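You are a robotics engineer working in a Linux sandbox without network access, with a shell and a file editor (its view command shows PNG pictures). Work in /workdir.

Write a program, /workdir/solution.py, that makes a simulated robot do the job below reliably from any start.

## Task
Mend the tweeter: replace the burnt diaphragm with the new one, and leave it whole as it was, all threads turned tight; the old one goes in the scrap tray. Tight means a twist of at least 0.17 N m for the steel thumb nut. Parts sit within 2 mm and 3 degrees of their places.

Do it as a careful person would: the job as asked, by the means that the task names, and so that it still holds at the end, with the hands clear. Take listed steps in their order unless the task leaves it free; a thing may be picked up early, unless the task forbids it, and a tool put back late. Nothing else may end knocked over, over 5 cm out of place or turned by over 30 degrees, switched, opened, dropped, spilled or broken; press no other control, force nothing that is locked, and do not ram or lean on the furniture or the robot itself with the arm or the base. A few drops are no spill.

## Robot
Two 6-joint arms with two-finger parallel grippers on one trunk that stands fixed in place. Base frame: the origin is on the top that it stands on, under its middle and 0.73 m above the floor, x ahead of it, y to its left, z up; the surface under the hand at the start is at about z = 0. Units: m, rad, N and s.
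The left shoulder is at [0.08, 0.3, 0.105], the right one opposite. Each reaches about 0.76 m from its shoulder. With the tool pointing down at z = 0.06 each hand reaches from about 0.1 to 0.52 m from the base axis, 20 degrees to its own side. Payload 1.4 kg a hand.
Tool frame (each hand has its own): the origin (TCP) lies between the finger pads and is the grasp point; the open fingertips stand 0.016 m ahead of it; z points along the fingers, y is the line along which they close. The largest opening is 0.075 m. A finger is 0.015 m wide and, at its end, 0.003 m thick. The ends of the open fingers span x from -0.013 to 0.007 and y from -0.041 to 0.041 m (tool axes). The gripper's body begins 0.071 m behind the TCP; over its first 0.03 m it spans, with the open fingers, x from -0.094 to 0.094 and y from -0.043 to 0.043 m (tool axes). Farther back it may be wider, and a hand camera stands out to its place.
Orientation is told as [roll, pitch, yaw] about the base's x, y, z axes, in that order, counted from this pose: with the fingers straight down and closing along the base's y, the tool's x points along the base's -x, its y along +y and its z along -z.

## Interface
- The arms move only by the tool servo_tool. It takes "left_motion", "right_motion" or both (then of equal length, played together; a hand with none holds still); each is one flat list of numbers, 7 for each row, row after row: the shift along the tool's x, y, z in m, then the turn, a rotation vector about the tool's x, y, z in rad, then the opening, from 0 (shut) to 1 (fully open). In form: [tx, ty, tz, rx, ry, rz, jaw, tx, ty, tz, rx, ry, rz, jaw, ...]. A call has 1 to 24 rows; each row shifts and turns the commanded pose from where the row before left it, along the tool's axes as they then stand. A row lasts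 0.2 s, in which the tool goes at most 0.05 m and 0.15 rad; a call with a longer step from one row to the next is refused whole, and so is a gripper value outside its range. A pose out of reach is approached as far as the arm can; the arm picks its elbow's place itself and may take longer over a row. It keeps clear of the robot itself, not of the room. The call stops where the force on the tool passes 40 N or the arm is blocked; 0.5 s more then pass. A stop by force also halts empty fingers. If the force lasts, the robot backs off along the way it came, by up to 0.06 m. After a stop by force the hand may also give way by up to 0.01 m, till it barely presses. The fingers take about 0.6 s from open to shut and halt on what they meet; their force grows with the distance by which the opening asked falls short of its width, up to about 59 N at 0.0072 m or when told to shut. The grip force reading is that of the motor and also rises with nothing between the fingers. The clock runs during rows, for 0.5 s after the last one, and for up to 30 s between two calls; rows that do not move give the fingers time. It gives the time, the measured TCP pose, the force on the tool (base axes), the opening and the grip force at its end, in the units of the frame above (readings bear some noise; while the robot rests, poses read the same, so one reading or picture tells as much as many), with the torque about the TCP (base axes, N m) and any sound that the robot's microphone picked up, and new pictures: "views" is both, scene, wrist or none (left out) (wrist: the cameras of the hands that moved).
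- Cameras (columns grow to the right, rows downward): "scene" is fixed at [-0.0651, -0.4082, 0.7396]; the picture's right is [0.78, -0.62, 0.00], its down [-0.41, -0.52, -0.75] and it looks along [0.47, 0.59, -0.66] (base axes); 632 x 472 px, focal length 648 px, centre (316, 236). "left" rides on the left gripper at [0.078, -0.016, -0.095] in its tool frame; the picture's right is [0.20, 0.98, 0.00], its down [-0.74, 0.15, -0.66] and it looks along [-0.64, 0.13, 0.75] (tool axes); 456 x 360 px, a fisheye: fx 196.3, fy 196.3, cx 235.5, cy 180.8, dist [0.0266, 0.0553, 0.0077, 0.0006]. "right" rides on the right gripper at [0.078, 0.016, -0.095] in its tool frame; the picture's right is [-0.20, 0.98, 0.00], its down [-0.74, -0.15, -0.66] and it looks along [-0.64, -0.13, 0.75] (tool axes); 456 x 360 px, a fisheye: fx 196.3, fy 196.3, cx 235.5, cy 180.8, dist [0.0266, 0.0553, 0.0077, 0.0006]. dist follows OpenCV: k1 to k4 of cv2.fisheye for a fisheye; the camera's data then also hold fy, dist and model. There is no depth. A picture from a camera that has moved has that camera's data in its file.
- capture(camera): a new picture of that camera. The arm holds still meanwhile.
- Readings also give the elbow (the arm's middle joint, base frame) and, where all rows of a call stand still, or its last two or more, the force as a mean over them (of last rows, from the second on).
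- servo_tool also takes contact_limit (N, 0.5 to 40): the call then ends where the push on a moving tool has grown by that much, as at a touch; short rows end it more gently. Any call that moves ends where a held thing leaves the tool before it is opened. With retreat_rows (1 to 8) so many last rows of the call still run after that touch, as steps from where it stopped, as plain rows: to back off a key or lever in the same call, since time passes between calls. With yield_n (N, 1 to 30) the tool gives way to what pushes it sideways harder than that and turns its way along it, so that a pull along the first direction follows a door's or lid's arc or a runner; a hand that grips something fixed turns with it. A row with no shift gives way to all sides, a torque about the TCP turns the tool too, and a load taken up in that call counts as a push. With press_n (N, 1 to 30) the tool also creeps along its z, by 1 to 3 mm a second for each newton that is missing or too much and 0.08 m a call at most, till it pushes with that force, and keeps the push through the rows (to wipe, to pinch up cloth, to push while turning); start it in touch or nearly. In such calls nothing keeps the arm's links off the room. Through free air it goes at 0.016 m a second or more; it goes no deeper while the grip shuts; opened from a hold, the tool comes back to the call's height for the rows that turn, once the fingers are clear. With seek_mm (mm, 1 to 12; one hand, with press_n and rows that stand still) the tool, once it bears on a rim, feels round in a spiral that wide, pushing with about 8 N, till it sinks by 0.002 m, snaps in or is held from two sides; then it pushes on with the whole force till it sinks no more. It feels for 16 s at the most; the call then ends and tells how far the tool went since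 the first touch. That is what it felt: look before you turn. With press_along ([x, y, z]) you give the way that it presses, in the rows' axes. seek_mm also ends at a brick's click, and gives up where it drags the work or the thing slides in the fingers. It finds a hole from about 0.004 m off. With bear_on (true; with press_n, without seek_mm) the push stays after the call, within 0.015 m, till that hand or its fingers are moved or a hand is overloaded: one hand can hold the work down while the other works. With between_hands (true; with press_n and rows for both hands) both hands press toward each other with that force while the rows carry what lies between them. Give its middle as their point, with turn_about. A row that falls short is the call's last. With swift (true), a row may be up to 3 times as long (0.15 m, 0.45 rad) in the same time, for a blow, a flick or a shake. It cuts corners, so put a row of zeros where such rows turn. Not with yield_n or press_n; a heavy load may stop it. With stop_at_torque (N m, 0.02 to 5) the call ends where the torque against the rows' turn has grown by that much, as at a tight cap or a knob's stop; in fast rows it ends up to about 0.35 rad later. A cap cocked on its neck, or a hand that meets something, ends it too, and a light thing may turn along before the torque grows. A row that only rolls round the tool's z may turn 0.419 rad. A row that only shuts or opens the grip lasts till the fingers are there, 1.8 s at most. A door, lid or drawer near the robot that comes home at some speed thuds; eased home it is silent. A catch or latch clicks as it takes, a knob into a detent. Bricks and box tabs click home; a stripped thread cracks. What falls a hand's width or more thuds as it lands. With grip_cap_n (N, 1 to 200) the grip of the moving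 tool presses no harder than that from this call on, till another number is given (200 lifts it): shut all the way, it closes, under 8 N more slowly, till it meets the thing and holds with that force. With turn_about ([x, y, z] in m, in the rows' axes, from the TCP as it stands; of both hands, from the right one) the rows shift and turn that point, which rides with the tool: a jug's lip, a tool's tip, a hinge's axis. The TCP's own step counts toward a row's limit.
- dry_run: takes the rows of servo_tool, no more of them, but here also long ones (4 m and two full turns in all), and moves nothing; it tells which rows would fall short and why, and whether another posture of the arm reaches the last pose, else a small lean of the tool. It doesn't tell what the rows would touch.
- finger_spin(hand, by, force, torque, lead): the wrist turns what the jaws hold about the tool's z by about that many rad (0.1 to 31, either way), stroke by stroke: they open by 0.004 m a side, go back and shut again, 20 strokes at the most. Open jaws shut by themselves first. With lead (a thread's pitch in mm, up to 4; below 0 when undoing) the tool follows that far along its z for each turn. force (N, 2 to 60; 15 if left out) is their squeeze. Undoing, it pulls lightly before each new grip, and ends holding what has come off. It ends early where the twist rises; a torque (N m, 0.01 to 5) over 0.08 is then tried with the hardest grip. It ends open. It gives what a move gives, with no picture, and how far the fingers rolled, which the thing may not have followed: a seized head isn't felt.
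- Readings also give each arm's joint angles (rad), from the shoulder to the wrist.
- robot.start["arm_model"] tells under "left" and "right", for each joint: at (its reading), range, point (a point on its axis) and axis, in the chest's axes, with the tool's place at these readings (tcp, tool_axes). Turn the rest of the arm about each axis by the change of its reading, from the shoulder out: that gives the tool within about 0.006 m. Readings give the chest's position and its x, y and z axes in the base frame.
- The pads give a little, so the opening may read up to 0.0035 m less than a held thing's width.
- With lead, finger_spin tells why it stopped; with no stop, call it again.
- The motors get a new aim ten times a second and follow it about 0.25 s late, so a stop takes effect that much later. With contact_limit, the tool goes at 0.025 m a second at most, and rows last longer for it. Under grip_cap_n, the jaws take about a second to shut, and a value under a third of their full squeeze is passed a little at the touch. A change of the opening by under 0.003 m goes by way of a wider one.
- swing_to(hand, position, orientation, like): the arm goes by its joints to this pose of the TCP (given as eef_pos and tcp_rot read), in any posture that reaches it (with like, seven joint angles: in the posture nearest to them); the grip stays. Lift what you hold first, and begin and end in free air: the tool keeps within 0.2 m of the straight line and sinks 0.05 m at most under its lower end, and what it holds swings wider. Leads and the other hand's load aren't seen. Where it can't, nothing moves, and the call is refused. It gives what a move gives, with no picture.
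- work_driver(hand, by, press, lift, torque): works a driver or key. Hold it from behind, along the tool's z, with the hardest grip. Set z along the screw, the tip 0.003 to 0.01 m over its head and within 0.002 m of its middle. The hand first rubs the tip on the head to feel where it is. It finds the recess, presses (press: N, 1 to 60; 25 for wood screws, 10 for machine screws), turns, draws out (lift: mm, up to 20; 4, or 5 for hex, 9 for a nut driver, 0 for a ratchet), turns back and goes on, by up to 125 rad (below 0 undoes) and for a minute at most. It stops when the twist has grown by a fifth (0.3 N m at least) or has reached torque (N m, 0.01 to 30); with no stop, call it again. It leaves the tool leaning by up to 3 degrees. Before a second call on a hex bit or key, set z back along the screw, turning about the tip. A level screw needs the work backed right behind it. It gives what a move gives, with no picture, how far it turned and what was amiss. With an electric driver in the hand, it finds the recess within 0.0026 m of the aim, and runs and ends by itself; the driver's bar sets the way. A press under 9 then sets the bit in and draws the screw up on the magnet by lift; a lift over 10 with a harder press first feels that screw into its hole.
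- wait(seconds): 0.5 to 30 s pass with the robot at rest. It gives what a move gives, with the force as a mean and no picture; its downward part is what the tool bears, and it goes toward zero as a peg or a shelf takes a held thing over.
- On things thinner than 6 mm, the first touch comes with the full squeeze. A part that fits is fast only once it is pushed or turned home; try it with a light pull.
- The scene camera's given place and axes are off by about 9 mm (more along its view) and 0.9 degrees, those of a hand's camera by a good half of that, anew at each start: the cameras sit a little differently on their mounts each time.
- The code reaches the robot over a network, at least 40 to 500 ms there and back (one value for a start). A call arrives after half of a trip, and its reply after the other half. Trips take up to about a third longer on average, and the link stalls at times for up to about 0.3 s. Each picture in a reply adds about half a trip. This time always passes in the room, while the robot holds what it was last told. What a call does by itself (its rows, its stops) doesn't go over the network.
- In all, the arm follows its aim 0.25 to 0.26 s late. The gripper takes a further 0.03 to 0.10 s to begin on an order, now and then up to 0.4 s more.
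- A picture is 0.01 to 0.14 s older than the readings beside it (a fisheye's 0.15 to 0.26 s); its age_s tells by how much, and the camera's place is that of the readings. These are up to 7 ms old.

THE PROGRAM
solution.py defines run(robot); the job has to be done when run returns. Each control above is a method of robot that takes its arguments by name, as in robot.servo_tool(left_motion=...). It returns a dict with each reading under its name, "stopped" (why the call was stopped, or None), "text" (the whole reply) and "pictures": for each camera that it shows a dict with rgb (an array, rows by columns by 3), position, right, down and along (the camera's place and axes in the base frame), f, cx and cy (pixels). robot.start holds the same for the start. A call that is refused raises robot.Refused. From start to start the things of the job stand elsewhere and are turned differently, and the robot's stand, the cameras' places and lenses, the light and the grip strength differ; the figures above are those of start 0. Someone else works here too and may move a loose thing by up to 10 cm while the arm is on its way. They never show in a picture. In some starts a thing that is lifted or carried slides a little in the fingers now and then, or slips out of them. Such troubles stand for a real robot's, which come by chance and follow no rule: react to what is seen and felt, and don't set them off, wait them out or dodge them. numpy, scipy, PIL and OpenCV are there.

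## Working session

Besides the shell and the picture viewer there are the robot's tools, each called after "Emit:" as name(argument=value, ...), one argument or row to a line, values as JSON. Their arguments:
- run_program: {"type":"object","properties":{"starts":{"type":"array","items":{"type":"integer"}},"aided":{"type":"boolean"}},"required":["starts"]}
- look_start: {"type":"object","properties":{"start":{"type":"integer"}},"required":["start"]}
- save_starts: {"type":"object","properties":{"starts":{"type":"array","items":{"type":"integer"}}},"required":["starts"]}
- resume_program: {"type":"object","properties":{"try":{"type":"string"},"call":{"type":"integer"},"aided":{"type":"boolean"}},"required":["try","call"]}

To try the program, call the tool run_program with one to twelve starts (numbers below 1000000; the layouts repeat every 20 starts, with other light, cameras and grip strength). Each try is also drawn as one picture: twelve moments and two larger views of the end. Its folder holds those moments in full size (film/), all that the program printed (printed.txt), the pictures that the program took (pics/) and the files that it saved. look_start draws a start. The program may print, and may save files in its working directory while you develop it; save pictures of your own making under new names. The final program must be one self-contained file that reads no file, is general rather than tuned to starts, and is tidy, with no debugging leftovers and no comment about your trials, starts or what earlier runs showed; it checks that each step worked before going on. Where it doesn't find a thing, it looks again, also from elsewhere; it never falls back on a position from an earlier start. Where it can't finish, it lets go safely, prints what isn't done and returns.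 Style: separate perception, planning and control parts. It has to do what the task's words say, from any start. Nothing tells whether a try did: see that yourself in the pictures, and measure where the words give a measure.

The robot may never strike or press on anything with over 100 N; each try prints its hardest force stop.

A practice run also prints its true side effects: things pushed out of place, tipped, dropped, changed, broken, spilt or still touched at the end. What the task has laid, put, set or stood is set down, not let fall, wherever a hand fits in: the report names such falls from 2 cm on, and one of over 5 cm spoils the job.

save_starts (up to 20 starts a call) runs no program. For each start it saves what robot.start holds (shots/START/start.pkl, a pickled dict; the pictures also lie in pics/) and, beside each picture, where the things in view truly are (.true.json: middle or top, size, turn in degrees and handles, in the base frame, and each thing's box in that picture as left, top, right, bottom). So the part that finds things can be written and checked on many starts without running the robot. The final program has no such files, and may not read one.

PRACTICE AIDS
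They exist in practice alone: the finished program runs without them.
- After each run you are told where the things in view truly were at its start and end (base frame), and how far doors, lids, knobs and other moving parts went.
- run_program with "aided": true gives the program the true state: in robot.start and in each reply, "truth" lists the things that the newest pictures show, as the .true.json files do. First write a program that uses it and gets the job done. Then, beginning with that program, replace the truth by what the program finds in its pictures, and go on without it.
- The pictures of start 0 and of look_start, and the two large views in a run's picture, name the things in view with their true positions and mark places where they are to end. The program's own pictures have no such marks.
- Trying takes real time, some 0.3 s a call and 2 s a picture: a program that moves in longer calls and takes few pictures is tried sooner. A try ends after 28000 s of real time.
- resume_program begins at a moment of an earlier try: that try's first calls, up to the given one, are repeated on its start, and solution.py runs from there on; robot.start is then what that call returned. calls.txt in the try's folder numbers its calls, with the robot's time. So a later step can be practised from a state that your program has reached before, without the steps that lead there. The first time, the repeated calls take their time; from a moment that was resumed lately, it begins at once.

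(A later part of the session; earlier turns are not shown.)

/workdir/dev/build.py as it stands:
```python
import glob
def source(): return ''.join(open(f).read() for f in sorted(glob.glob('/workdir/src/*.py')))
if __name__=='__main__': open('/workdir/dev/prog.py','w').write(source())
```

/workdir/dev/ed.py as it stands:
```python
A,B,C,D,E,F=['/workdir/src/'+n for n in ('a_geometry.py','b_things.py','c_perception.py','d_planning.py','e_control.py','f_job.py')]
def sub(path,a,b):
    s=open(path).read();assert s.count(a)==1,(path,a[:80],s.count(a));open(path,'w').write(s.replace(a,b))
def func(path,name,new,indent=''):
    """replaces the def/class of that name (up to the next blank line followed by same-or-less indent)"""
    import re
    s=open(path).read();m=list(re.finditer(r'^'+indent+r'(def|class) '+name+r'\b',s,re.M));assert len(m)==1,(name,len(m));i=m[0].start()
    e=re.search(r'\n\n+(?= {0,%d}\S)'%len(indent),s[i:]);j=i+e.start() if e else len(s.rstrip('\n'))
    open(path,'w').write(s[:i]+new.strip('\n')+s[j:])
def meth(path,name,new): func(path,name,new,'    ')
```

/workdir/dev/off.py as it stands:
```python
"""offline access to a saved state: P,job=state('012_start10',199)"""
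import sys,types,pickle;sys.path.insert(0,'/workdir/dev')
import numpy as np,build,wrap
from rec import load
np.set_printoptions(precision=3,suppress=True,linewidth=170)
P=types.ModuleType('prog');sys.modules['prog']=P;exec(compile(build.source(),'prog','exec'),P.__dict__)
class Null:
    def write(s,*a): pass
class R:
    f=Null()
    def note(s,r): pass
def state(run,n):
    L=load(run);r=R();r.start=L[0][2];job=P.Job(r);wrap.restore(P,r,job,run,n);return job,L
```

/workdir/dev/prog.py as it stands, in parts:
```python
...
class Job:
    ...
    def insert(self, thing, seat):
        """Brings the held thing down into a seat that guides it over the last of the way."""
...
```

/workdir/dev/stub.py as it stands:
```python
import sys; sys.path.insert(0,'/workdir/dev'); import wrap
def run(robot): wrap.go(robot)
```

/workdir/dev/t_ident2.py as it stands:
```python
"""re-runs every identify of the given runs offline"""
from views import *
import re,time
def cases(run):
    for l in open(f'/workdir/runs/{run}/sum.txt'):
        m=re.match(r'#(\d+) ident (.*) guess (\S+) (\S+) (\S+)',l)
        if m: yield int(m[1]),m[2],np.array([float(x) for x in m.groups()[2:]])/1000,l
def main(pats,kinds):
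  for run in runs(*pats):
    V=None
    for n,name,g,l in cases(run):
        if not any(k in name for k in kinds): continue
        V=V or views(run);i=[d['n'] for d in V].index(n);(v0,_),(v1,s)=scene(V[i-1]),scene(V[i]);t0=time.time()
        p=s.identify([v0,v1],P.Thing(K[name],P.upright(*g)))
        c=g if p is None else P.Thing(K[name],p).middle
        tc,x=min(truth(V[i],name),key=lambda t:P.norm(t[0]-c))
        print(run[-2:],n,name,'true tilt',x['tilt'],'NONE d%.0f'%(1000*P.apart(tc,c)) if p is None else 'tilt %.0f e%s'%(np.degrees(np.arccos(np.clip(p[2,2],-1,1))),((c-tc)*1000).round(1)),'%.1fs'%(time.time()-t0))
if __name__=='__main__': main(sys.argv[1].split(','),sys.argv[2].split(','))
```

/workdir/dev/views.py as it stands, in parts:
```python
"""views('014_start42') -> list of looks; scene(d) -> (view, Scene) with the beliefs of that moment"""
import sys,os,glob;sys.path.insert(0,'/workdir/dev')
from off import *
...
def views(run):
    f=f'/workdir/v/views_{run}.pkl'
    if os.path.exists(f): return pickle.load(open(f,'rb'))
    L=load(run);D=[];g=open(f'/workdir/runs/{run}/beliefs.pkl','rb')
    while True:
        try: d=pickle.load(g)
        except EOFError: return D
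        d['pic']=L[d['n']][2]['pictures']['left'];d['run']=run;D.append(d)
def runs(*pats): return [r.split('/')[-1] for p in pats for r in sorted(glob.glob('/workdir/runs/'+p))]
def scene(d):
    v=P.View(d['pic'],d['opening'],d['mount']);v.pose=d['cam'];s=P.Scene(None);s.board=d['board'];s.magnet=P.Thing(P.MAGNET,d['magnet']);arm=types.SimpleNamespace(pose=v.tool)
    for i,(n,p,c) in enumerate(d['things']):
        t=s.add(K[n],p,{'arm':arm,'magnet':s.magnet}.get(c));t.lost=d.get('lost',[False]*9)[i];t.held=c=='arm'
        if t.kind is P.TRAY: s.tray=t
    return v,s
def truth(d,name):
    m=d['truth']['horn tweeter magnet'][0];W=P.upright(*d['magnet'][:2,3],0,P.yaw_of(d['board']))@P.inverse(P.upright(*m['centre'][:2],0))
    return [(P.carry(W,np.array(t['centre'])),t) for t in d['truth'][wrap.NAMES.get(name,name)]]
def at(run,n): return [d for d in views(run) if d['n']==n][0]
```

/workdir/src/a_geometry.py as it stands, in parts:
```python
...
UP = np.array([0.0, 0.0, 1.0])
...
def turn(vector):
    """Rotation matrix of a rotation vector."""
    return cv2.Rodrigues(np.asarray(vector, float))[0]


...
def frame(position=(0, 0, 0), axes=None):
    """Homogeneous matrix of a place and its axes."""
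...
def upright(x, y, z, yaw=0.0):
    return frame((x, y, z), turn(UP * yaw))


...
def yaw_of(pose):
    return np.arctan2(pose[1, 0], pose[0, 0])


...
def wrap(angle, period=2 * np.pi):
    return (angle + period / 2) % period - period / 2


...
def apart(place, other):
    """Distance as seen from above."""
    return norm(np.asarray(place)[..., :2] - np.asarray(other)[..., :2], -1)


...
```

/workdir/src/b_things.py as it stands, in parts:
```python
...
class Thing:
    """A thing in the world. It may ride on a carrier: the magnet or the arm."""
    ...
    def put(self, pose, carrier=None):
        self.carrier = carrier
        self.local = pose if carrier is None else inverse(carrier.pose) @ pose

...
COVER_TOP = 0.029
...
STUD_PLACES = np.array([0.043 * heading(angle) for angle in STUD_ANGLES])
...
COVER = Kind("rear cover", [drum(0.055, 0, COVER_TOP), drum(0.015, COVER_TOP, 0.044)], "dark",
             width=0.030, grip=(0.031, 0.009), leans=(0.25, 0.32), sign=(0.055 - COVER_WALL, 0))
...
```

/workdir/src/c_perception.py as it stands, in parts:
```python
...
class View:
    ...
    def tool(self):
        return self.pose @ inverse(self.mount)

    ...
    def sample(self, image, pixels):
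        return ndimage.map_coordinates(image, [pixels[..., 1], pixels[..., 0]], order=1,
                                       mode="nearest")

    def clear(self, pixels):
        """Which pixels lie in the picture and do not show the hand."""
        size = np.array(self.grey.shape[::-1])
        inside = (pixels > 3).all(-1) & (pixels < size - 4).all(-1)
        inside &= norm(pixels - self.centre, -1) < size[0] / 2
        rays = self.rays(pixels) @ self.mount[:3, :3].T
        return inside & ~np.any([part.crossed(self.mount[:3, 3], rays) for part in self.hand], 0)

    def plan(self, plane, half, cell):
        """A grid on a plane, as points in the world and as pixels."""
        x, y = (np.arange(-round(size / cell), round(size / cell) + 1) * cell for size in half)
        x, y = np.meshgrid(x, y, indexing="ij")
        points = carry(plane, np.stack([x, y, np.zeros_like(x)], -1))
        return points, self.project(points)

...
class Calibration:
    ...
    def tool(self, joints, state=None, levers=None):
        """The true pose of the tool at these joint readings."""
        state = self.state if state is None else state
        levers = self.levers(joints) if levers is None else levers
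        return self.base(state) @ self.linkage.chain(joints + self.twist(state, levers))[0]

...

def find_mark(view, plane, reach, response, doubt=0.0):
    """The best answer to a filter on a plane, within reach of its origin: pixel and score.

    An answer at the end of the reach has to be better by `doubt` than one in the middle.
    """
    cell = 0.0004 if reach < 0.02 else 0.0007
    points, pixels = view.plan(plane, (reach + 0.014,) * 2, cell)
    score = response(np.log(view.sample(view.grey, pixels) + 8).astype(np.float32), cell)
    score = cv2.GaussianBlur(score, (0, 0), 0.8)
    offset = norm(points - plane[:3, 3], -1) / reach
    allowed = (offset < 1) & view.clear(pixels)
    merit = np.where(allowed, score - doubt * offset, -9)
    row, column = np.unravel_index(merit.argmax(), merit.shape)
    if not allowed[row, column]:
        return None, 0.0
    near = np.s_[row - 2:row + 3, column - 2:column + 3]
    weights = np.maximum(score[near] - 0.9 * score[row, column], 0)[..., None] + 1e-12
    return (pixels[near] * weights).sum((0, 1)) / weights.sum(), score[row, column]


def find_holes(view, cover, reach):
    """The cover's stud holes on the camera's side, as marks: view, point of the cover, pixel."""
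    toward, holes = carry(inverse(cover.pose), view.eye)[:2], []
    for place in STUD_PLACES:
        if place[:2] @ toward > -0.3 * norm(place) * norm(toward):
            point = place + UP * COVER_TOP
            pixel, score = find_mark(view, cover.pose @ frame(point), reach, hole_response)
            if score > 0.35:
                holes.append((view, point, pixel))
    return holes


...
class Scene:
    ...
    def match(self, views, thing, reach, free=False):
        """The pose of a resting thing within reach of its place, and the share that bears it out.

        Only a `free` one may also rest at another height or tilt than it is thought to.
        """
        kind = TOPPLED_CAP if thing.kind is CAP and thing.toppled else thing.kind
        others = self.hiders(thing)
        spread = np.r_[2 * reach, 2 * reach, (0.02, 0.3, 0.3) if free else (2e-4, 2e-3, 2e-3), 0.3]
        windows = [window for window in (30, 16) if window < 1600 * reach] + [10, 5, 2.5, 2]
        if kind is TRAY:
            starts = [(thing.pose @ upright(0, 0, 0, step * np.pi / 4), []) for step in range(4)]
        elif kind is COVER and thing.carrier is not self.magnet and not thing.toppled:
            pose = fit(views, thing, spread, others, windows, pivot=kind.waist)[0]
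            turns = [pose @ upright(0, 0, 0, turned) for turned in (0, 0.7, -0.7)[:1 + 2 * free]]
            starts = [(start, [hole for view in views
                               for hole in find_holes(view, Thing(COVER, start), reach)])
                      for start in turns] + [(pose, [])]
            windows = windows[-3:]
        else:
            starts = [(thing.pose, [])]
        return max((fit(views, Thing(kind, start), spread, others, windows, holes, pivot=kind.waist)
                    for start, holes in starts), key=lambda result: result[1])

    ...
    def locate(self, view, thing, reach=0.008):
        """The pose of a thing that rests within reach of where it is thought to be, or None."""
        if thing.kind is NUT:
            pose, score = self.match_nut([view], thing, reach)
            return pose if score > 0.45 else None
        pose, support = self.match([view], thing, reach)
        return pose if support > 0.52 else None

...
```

```bash
cd /workdir; cat dev/views.py; cat > /tmp/e.py <<'E'
import sys; sys.path.insert(0,'/workdir/dev')
from ed import *
sub(C,'''    score = response(np.log(view.sample(view.grey, pixels) + 8).astype(np.float32), cell)
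    score = cv2.GaussianBlur(score, (0, 0), 0.8)
    offset''','''    score = filtered(view, pixels, cell, response)
    offset''')
sub(C,'''def find_mark(view''','''def filtered(view, pixels, cell, response):
    """A filter's answer on a grid of pixels."""
    shade = np.log(view.sample(view.grey, pixels) + 8).astype(np.float32)
    return cv2.GaussianBlur(response(shade, cell), (0, 0), 0.8)


def find_mark(view''')
sub(C,'''def find_holes(view''','''def turned_to_holes(views, cover):
    """The cover's pose, turned about its axis if the views clearly show its holes elsewhere."""
    cell, turns = 0.0005, np.linspace(-np.pi / 3, np.pi / 3, 61)
    places = np.array([STUD_PLACES @ turn(UP * angle).T for angle in turns])[..., :2]
    merit = np.zeros(len(turns))
    for view in views:
        _, pixels = view.plan(cover.pose @ frame(UP * COVER_TOP), (COVER.radius,) * 2, cell)
        score = filtered(view, pixels, cell, hole_response) * view.clear(pixels)
        cells = np.round((places + COVER.radius) / cell).astype(int)
        merit += ndimage.maximum_filter(score, 9)[cells[..., 0], cells[..., 1]].sum(1) / len(views)
    if merit.max() < merit[np.abs(turns) < 0.1].max() + 0.3:
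        return cover.pose
    return cover.pose @ upright(0, 0, 0, np.median(turns[merit > merit.max() - 0.02]))


def find_holes(view''')
sub(C,'''            turns = [pose @ upright(0, 0, 0, turned) for turned in (0, 0.7, -0.7)[:1 + 2 * free]]
            starts = [(start, [hole for view in views
                               for hole in find_holes(view, Thing(COVER, start), reach)])
                      for start in turns] + [(pose, [])]
            windows = windows[-3:]
''','''            cover = Thing(COVER, turned_to_holes(views, Thing(COVER, pose)))
            holes = [hole for view in views for hole in find_holes(view, cover, min(reach, 0.008))]
            starts, windows = [(cover.pose, holes), (pose, [])], windows[-3:]
''')
E
python3 /tmp/e.py; cat > dev/t_turn.py <<'E'
"""global turn search for the cover: perturbs the believed turn and tells the error after locate"""
from views import *
import time
rng=np.random.default_rng(0);E=[];T=[]
for run in runs(*sys.argv[1].split(',')):
    V=views(run);out=[]
    for d in V:
        name,pose,car=d['things'][0]
        if car is not None or d['lost'][0] or pose[2,2]<0.99 or pose[2,3]>0.02: continue
        v,s=scene(d);c=s.things[0]
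        if P.apart(v.tool[:3,3],c.foot)>0.04: continue
        tr=truth(d,name)
        if not tr or P.apart(tr[0][0],c.middle)>0.005: continue
        true=c.pose.copy();r=[]
        for t in (0,rng.choice([-1,1])*rng.uniform(0.2,1.0)):
            c.put(true@P.upright(0,0,0,t));t0=time.time();p=s.locate(v,c);T.append(time.time()-t0)
            r.append(99 if p is None else np.degrees(P.wrap(P.yaw_of(p)-P.yaw_of(true),2*np.pi/3)))
        E.append(r);out.append('%d:%.0f/%.0f'%(d['n'],*r))
    print(run,' '.join(out))
E=np.abs(E);print(len(E),'kept wrong',(E[:,0]>3).sum(),'not recovered',(E[:,1]>3).sum(),'t',np.mean(T))
E
cd dev && python3 t_turn.py '009*,013*,014*,015*,017*' 2>&1 | tail -30
```

```text
"""views('014_start42') -> list of looks; scene(d) -> (view, Scene) with the beliefs of that moment"""
import sys,os,glob;sys.path.insert(0,'/workdir/dev')
from off import *
K={k.name:k for k in (P.COVER,P.CAP,P.BURNT,P.NUT,P.NEW,P.TRAY)}
def views(run):
    f=f'/workdir/v/views_{run}.pkl'
    if os.path.exists(f): return pickle.load(open(f,'rb'))
    L=load(run);D=[];g=open(f'/workdir/runs/{run}/beliefs.pkl','rb')
    while True:
        try: d=pickle.load(g)
        except EOFError: return D
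        d['pic']=L[d['n']][2]['pictures']['left'];d['run']=run;D.append(d)
def runs(*pats): return [r.split('/')[-1] for p in pats for r in sorted(glob.glob('/workdir/runs/'+p))]
def scene(d):
    v=P.View(d['pic'],d['opening'],d['mount']);v.pose=d['cam'];s=P.Scene(None);s.board=d['board'];s.magnet=P.Thing(P.MAGNET,d['magnet']);arm=types.SimpleNamespace(pose=v.tool)
    for i,(n,p,c) in enumerate(d['things']):
        t=s.add(K[n],p,{'arm':arm,'magnet':s.magnet}.get(c));t.lost=d.get('lost',[False]*9)[i];t.held=c=='arm'
        if t.kind is P.TRAY: s.tray=t
    return v,s
def truth(d,name):
    m=d['truth']['horn tweeter magnet'][0];W=P.upright(*d['magnet'][:2,3],0,P.yaw_of(d['board']))@P.inverse(P.upright(*m['centre'][:2],0))
    return [(P.carry(W,np.array(t['centre'])),t) for t in d['truth'][wrap.NAMES.get(name,name)]]
def at(run,n): return [d for d in views(run) if d['n']==n][0]
Traceback (most recent call last):
  File "/workdir/dev/t_turn.py", line 6, in <module>
    V=views(run);out=[]
  File "/workdir/dev/views.py", line 8, in views
    L=load(run);D=[];g=open(f'/workdir/runs/{run}/beliefs.pkl','rb')
                       ~~~~^^^^^^^^^^^^^^^^^^^^^^^^^^^^^^^^^^^^^^^^^
FileNotFoundError: [Errno 2] No such file or directory: '/workdir/runs/009_start10/beliefs.pkl'
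```

```bash
cd /workdir; ls v/views_* | wc -l; ls v/views_* | sed 's/.*views_//;s/.pkl//' | tr '\n' ' '; cat > /tmp/e.py <<'E'
s=open('/workdir/dev/views.py').read()
s=s.replace("for r in sorted(glob.glob('/workdir/runs/'+p))]","for r in sorted(glob.glob('/workdir/runs/'+p)) if os.path.exists('/workdir/v/views_%s.pkl'%r.split('/')[-1]) or os.path.exists(r+'/beliefs.pkl') and os.path.exists(r+'/calls.pkl')]")
open('/workdir/dev/views.py','w').write(s)
E
python3 /tmp/e.py; cd dev && timeout 550 python3 t_turn.py '01*,02*' 2>&1 | tail -50 | cut -c1-200
```

```text
3
012_start10 013_start24 014_start42 Traceback (most recent call last):
  File "/workdir/dev/t_turn.py", line 9, in <module>
    if car is not None or d['lost'][0] or pose[2,2]<0.99 or pose[2,3]>0.02: continue
                          ~^^^^^^^^
KeyError: 'lost'
```

```bash
cd /workdir/dev; sed -i "s/d\['lost'\]\[0\]/d.get('lost',[0])[0]/" t_turn.py; timeout 570 python3 t_turn.py '01*,02*' 2>&1 | tail -50 | cut -c1-200
```

```text
012_start10 162:1/1
013_start24 
014_start42 
015_start60 
015_start61 
015_start62 
015_start63 
015_start68 125:-0/-0
015_start69 127:0/0
017_start84 
017_start85 
017_start86 
017_start88 
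018_start88 151:0/0
021_start82 133:0/0 137:-0/-0 139:0/49 143:0/-0
021_start96 144:0/0 147:0/0 149:-0/-0 153:-0/-0
023_start96 142:-0/-0 244:0/-0 246:0/0 250:0/0 300:0/0 302:-0/57 306:-0/-0
19 kept wrong 0 not recovered 2 t 0.10755406555376555
```

```bash
cd /workdir/dev; cat > /tmp/t.py <<'E'
from views import *
import cv2
o=[]
for run,n in (('021_start82',139),('023_start96',302),('023_start96',300),('021_start82',143)):
    d=at(run,n);v,s=scene(d);c=s.things[0];cell=0.0005
    _,px=v.plan(c.pose@P.frame(P.UP*P.COVER_TOP),(P.COVER.radius,)*2,cell)
    sc=P.filtered(v,px,cell,P.hole_response)*v.clear(px)
    turns=np.linspace(-np.pi/3,np.pi/3,61);pl=np.array([P.STUD_PLACES@P.turn(P.UP*a).T for a in turns])[...,:2];ce=np.round((pl+P.COVER.radius)/cell).astype(int)
    m=P.ndimage.maximum_filter(sc,9)[ce[...,0],ce[...,1]]
    print(run,n,m[30],m.sum(1).max(),m.sum(1).argmax(),m[m.sum(1).argmax()],np.median(m.sum(1)))
    o.append(np.vstack([np.clip(v.sample(v.grey,px)*2.5,0,255),np.clip(sc*400,0,255)]))
cv2.imwrite('/workdir/v/m.png',cv2.resize(np.hstack(o).astype(np.uint8),None,fx=1.5,fy=1.5))
E
PYTHONPATH=. python3 /tmp/t.py
```

```text
Traceback (most recent call last):
  File "/tmp/t.py", line 1, in <module>
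    from views import *
  File "/workdir/dev/views.py", line 3, in <module>
    from off import *
  File "/workdir/dev/off.py", line 6, in <module>
    P=types.ModuleType('prog');sys.modules['prog']=P;exec(compile(build.source(),'prog','exec'),P.__dict__)
                                                     ~~~~^^^^^^^^^^^^^^^^^^^^^^^^^^^^^^^^^^^^^^^^^^^^^^^^^^
  File "prog", line 16, in <module>
ModuleNotFoundError: No module named 'cv2'
```

View /workdir/v/m.png

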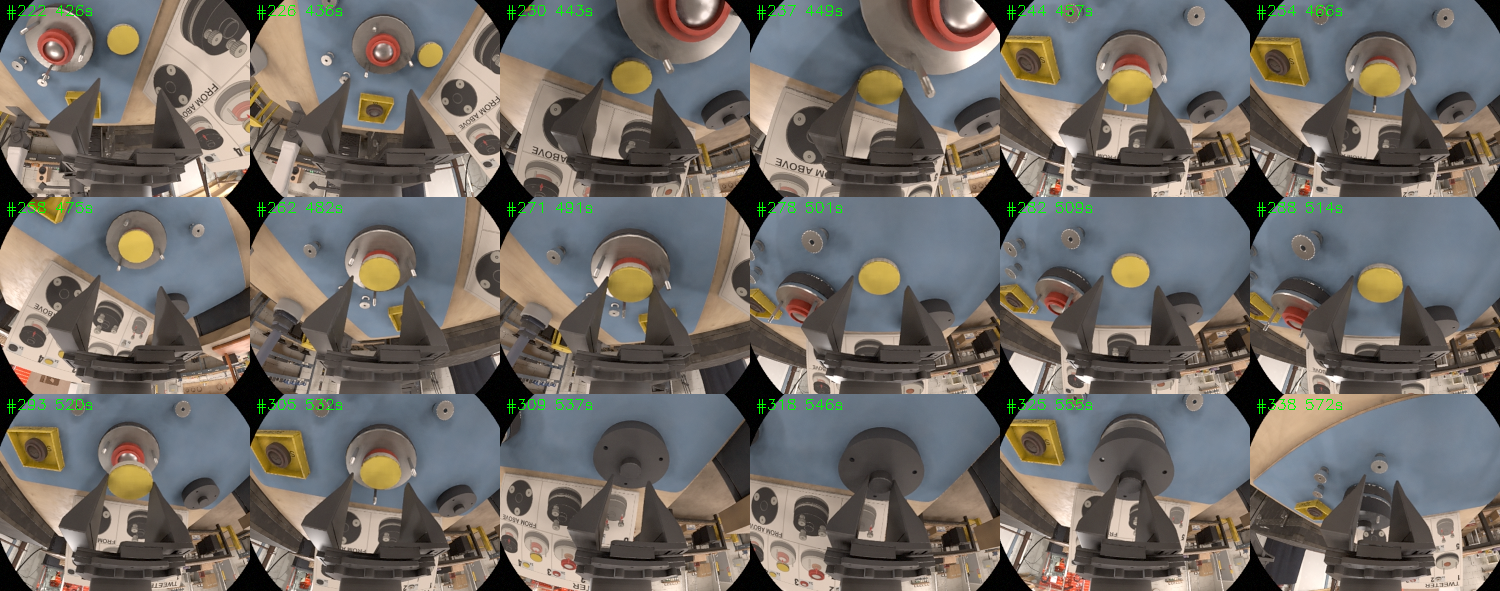

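```bash
cd /workdir/dev; cp /tmp/t.py t_tmp.py; python3 t_tmp.py
```

```text
021_start82 139 [ 0.651  0.    -0.   ] 0.650635 29 [ 0.651  0.    -0.   ] 0.035058655
023_start96 302 [ 0.    -0.     0.652] 0.70685136 28 [0.054 0.    0.652] 0.041958407
023_start96 300 [0.634 0.596 0.646] 1.8757988 29 [0.634 0.596 0.646] 0.03092407
021_start82 143 [0.657 0.    0.   ] 0.6565796 29 [0.657 0.    0.   ] 0.033705056
```

View /workdir/v/m.png

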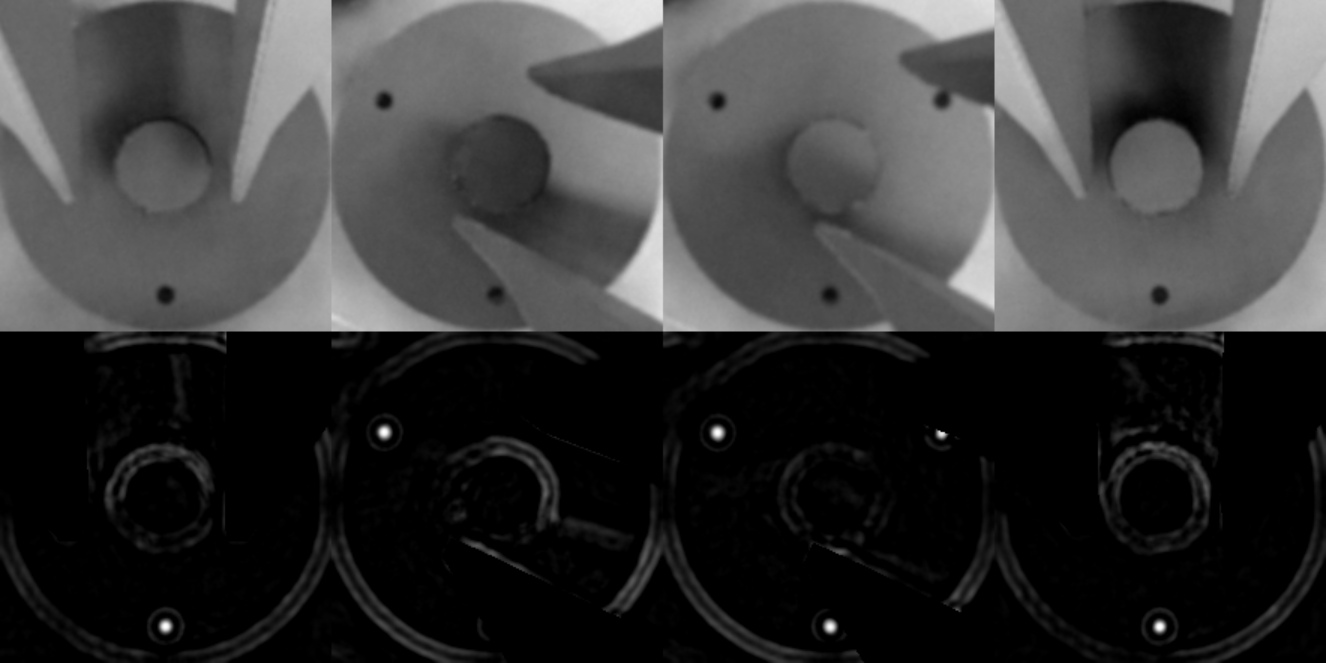

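```bash
cd /workdir; cat > /tmp/e.py <<'E'
import sys; sys.path.insert(0,'/workdir/dev')
from ed import *
sub(C,"np.median(turns[merit > merit.max() - 0.02]))","turns[merit.argmax()])")
sub(C,"starts, windows = [(cover.pose, holes), (pose, [])], windows[-3:]","starts, windows = [(cover.pose, holes), (cover.pose, [])], windows[-3:]")
E
python3 /tmp/e.py; cd dev; timeout 570 python3 t_turn.py '015*8,015*9,018*,02*' 2>&1 | tail -50 | cut -c1-200; timeout 400 python3 t_ident2.py '015*,017*,018*,021*,023*' cover | cut -c1-150
```

```text
015_start68 125:-0/-0
015_start69 127:0/0
018_start88 151:0/0
021_start82 133:0/0 137:-0/-3 139:0/-3 143:0/-3
021_start96 144:0/0 147:0/0 149:-0/-0 153:-0/-0
023_start96 142:-0/-0 244:0/-0 246:0/0 250:0/0 300:0/0 302:-0/-0 306:-0/-0
18 kept wrong 0 not recovered 1 t 0.0998098651568095
88 132 rear cover true tilt 163 tilt 162 e[-0.   0.5 -0.3] 1.3s
88 148 rear cover true tilt 163 tilt 163 e[ 0.1  0.5 -0.3] 1.3s
88 166 rear cover true tilt 163 tilt 163 e[ 0.2  0.7 -0.1] 1.3s
88 183 rear cover true tilt 163 tilt 163 e[ 0.3  0.8 -0.3] 1.3s
88 202 rear cover true tilt 163 tilt 163 e[ 0.3  0.7 -0.1] 1.3s
88 221 rear cover true tilt 163 tilt 163 e[ 0.2  0.6 -0.2] 1.3s
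88 237 rear cover true tilt 163 tilt 163 e[ 0.3  1.  -0.1] 1.3s
88 132 rear cover true tilt 42 tilt 42 e[-0.4  1.5  0.3] 1.2s
82 158 rear cover true tilt 180 tilt 180 e[ 0.   0.7 -0.4] 1.3s
82 187 rear cover true tilt 90 NONE d283 1.2s
82 191 rear cover true tilt 78 NONE d41 1.2s
82 196 rear cover true tilt 180 NONE d275 1.2s
82 202 rear cover true tilt 180 tilt 180 e[ 0.1 -0.2 -0.1] 1.3s
82 232 rear cover true tilt 180 tilt 180 e[ 0.2 -0.  -0. ] 1.3s
82 262 rear cover true tilt 180 NONE d310 1.3s
82 266 rear cover true tilt 180 tilt 180 e[-0.5  0.5 -0.2] 1.3s
82 297 rear cover true tilt 180 NONE d307 1.3s
82 301 rear cover true tilt 180 tilt 180 e[-0.2  0.  -0.2] 1.3s
82 332 rear cover true tilt 180 NONE d301 1.3s
82 336 rear cover true tilt 180 tilt 180 e[-0.3  0.8 -0.3] 1.3s
82 368 rear cover true tilt 180 tilt 180 e[-0.2  0.9 -0.1] 1.3s
82 399 rear cover true tilt 180 tilt 180 e[-0.7  0.5 -0.1] 1.3s
82 430 rear cover true tilt 180 NONE d311 1.2s
82 434 rear cover true tilt 180 NONE d285 1.3s
82 438 rear cover true tilt 180 tilt 180 e[ 0.1  0.1 -0.2] 1.4s
96 169 rear cover true tilt 180 tilt 180 e[ 0.2  1.  -0.1] 1.5s
96 204 rear cover true tilt 180 NONE d298 1.4s
96 208 rear cover true tilt 180 NONE d303 1.4s
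96 214 rear cover true tilt 180 NONE d309 1.4s
96 222 rear cover true tilt 180 NONE d297 1.4s
96 241 rear cover true tilt 180 NONE d297 1.4s
96 251 rear cover true tilt 180 NONE d298 1.3s
96 255 rear cover true tilt 180 NONE d303 1.3s
96 261 rear cover true tilt 180 NONE d309 1.4s
96 284 rear cover true tilt 180 NONE d297 1.4s
96 290 rear cover true tilt 180 NONE d284 1.4s
96 298 rear cover true tilt 180 NONE d303 1.4s
96 304 rear cover true tilt 180 NONE d309 1.3s
96 327 rear cover true tilt 180 NONE d297 1.3s
96 337 rear cover true tilt 180 NONE d298 1.3s
96 341 rear cover true tilt 180 NONE d303 1.3s
96 347 rear cover true tilt 180 NONE d309 1.3s
96 370 rear cover true tilt 180 NONE d297 1.4s
96 380 rear cover true tilt 180 NONE d297 1.3s
96 384 rear cover true tilt 180 NONE d302 1.3s
96 390 rear cover true tilt 180 NONE d309 1.4s
96 413 rear cover true tilt 180 NONE d297 1.3s
96 423 rear cover true tilt 180 NONE d298 1.3s
96 427 rear cover true tilt 180 NONE d303 1.4s
96 433 rear cover true tilt 180 NONE d309 1.4s
96 456 rear cover true tilt 180 NONE d297 1.4s
96 466 rear cover true tilt 180 NONE d297 1.3s
96 470 rear cover true tilt 180 NONE d302 1.4s
96 476 rear cover true tilt 180 NONE d309 1.4s
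96 268 rear cover true tilt 180 tilt 180 e[-0.5  0.7 -0.3] 1.4s
96 297 rear cover true tilt 0 tilt 0 e[ 0.8  0.6 -0.4] 1.7s
96 324 rear cover true tilt 180 tilt 180 e[ 0.1  0.9 -0.2] 1.3s
96 355 rear cover true tilt 0 tilt 0 e[ 0.7 -0.  -0.2] 1.7s
```

```bash
cd /workdir; cat > /tmp/e.py <<'E'
import sys; sys.path.insert(0,'/workdir/dev')
from ed import *
sub(C,"np.linspace(-np.pi / 3, np.pi / 3, 61)","np.radians(np.arange(-60, 60, 2))")
sub(C,'''    if merit.max() < merit[np''','''    merit = ndimage.gaussian_filter1d(merit, 1, mode="wrap")
    if merit.max() < merit[np''')
E
python3 /tmp/e.py; cd dev; timeout 570 python3 t_turn.py '015*8,015*9,018*,02*' 2>&1 | tail -4 | cut -c1-200; cd ..; python3 dev/build.py; cp dev/stub.py solution.py; cat dev/audit.py; cat dev/brief.sh
```

```text
021_start82 133:0/0 137:-0/-0 139:0/1 143:0/-1
021_start96 144:0/0 147:0/0 149:-0/-0 153:-0/-0
023_start96 142:-0/-0 244:0/-0 246:0/0 250:0/0 300:0/0 302:-0/-0 306:-0/-0
18 kept wrong 0 not recovered 0 t 0.1034447815683153
"""audit.py RUN : per start, the parts' last true places, the tightening strokes, and the mishaps."""
import sys,glob,re;sys.path.insert(0,'/workdir/dev')
from rec import load
import numpy as np
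for d in sorted(glob.glob(f'/workdir/runs/{sys.argv[1]}_start*'),key=lambda s:int(s.split('start')[-1])):
    run=d.split('/')[-1];L=load(run);last={};rel={}
    for n,(nm,k,r) in enumerate(L):
        T={}
        for t in r.get('truth') or []:
            if 'size' in t and 'centre' in t: T.setdefault(t['name'],[]).append(t)
        last.update(T)
        for name in ('new diaphragm','yellow damper cap','rear cover'):
            if name in T and 'horn tweeter magnet' in last: rel[name]=(np.subtract(T[name][0]['centre'],last['horn tweeter magnet'][0]['centre'])*1000).round(1).tolist()+[T[name][0]['tilt']]
    S=open(d+'/sum.txt').read().split('\n');nuts=[];pecks=[]
    for l in S:
        if l.startswith('==') and ('screw_on' in l or 'put_in' in l): pecks.append(0)
        if ' descend ' in l and pecks: pecks[-1]+=1
        if ' inserted ' in l and 'yaw' in l: nuts.append([int(l.split('yaw')[-1]),[],None])
        m=re.match(r'#\d+ stroke g(\d+) T(\S+) (stopped in row (\d+))?.*yaw(-?\d+)',l)
        if m and nuts: nuts[-1][1].append(m[4] or '-');nuts[-1][2]=(nuts[-1][0]-int(m[5])+180)%360-180;g=m[1]
    print(run[4:],*[f'{k.split()[-1][:3]}{v}'.replace(' ','') for k,v in rel.items()],'|',*[f"{'/'.join(s)}:{a}" for y,s,a in nuts],'g'+(g if nuts else ''),'desc',*pecks,'wig',sum(' wiggle ' in l for l in S),'rec',sum('RECOVER' in l for l in S),S[-2][4:])
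#!/bin/bash
# brief.sh RUN FROM : the main lines of a run's summary from a pattern on
sed -n "/${2:-flipping}/,\$p" /workdir/runs/$1/sum.txt | grep -v "WEAK\| loc \| held \| descend\|stroke\|gauge\|sits True\|wiggle\|inserted" | sed 's/ diaphragm//;s/damper //;s/rear //;s/thumb //' | cut -c1-${3:-115}
```

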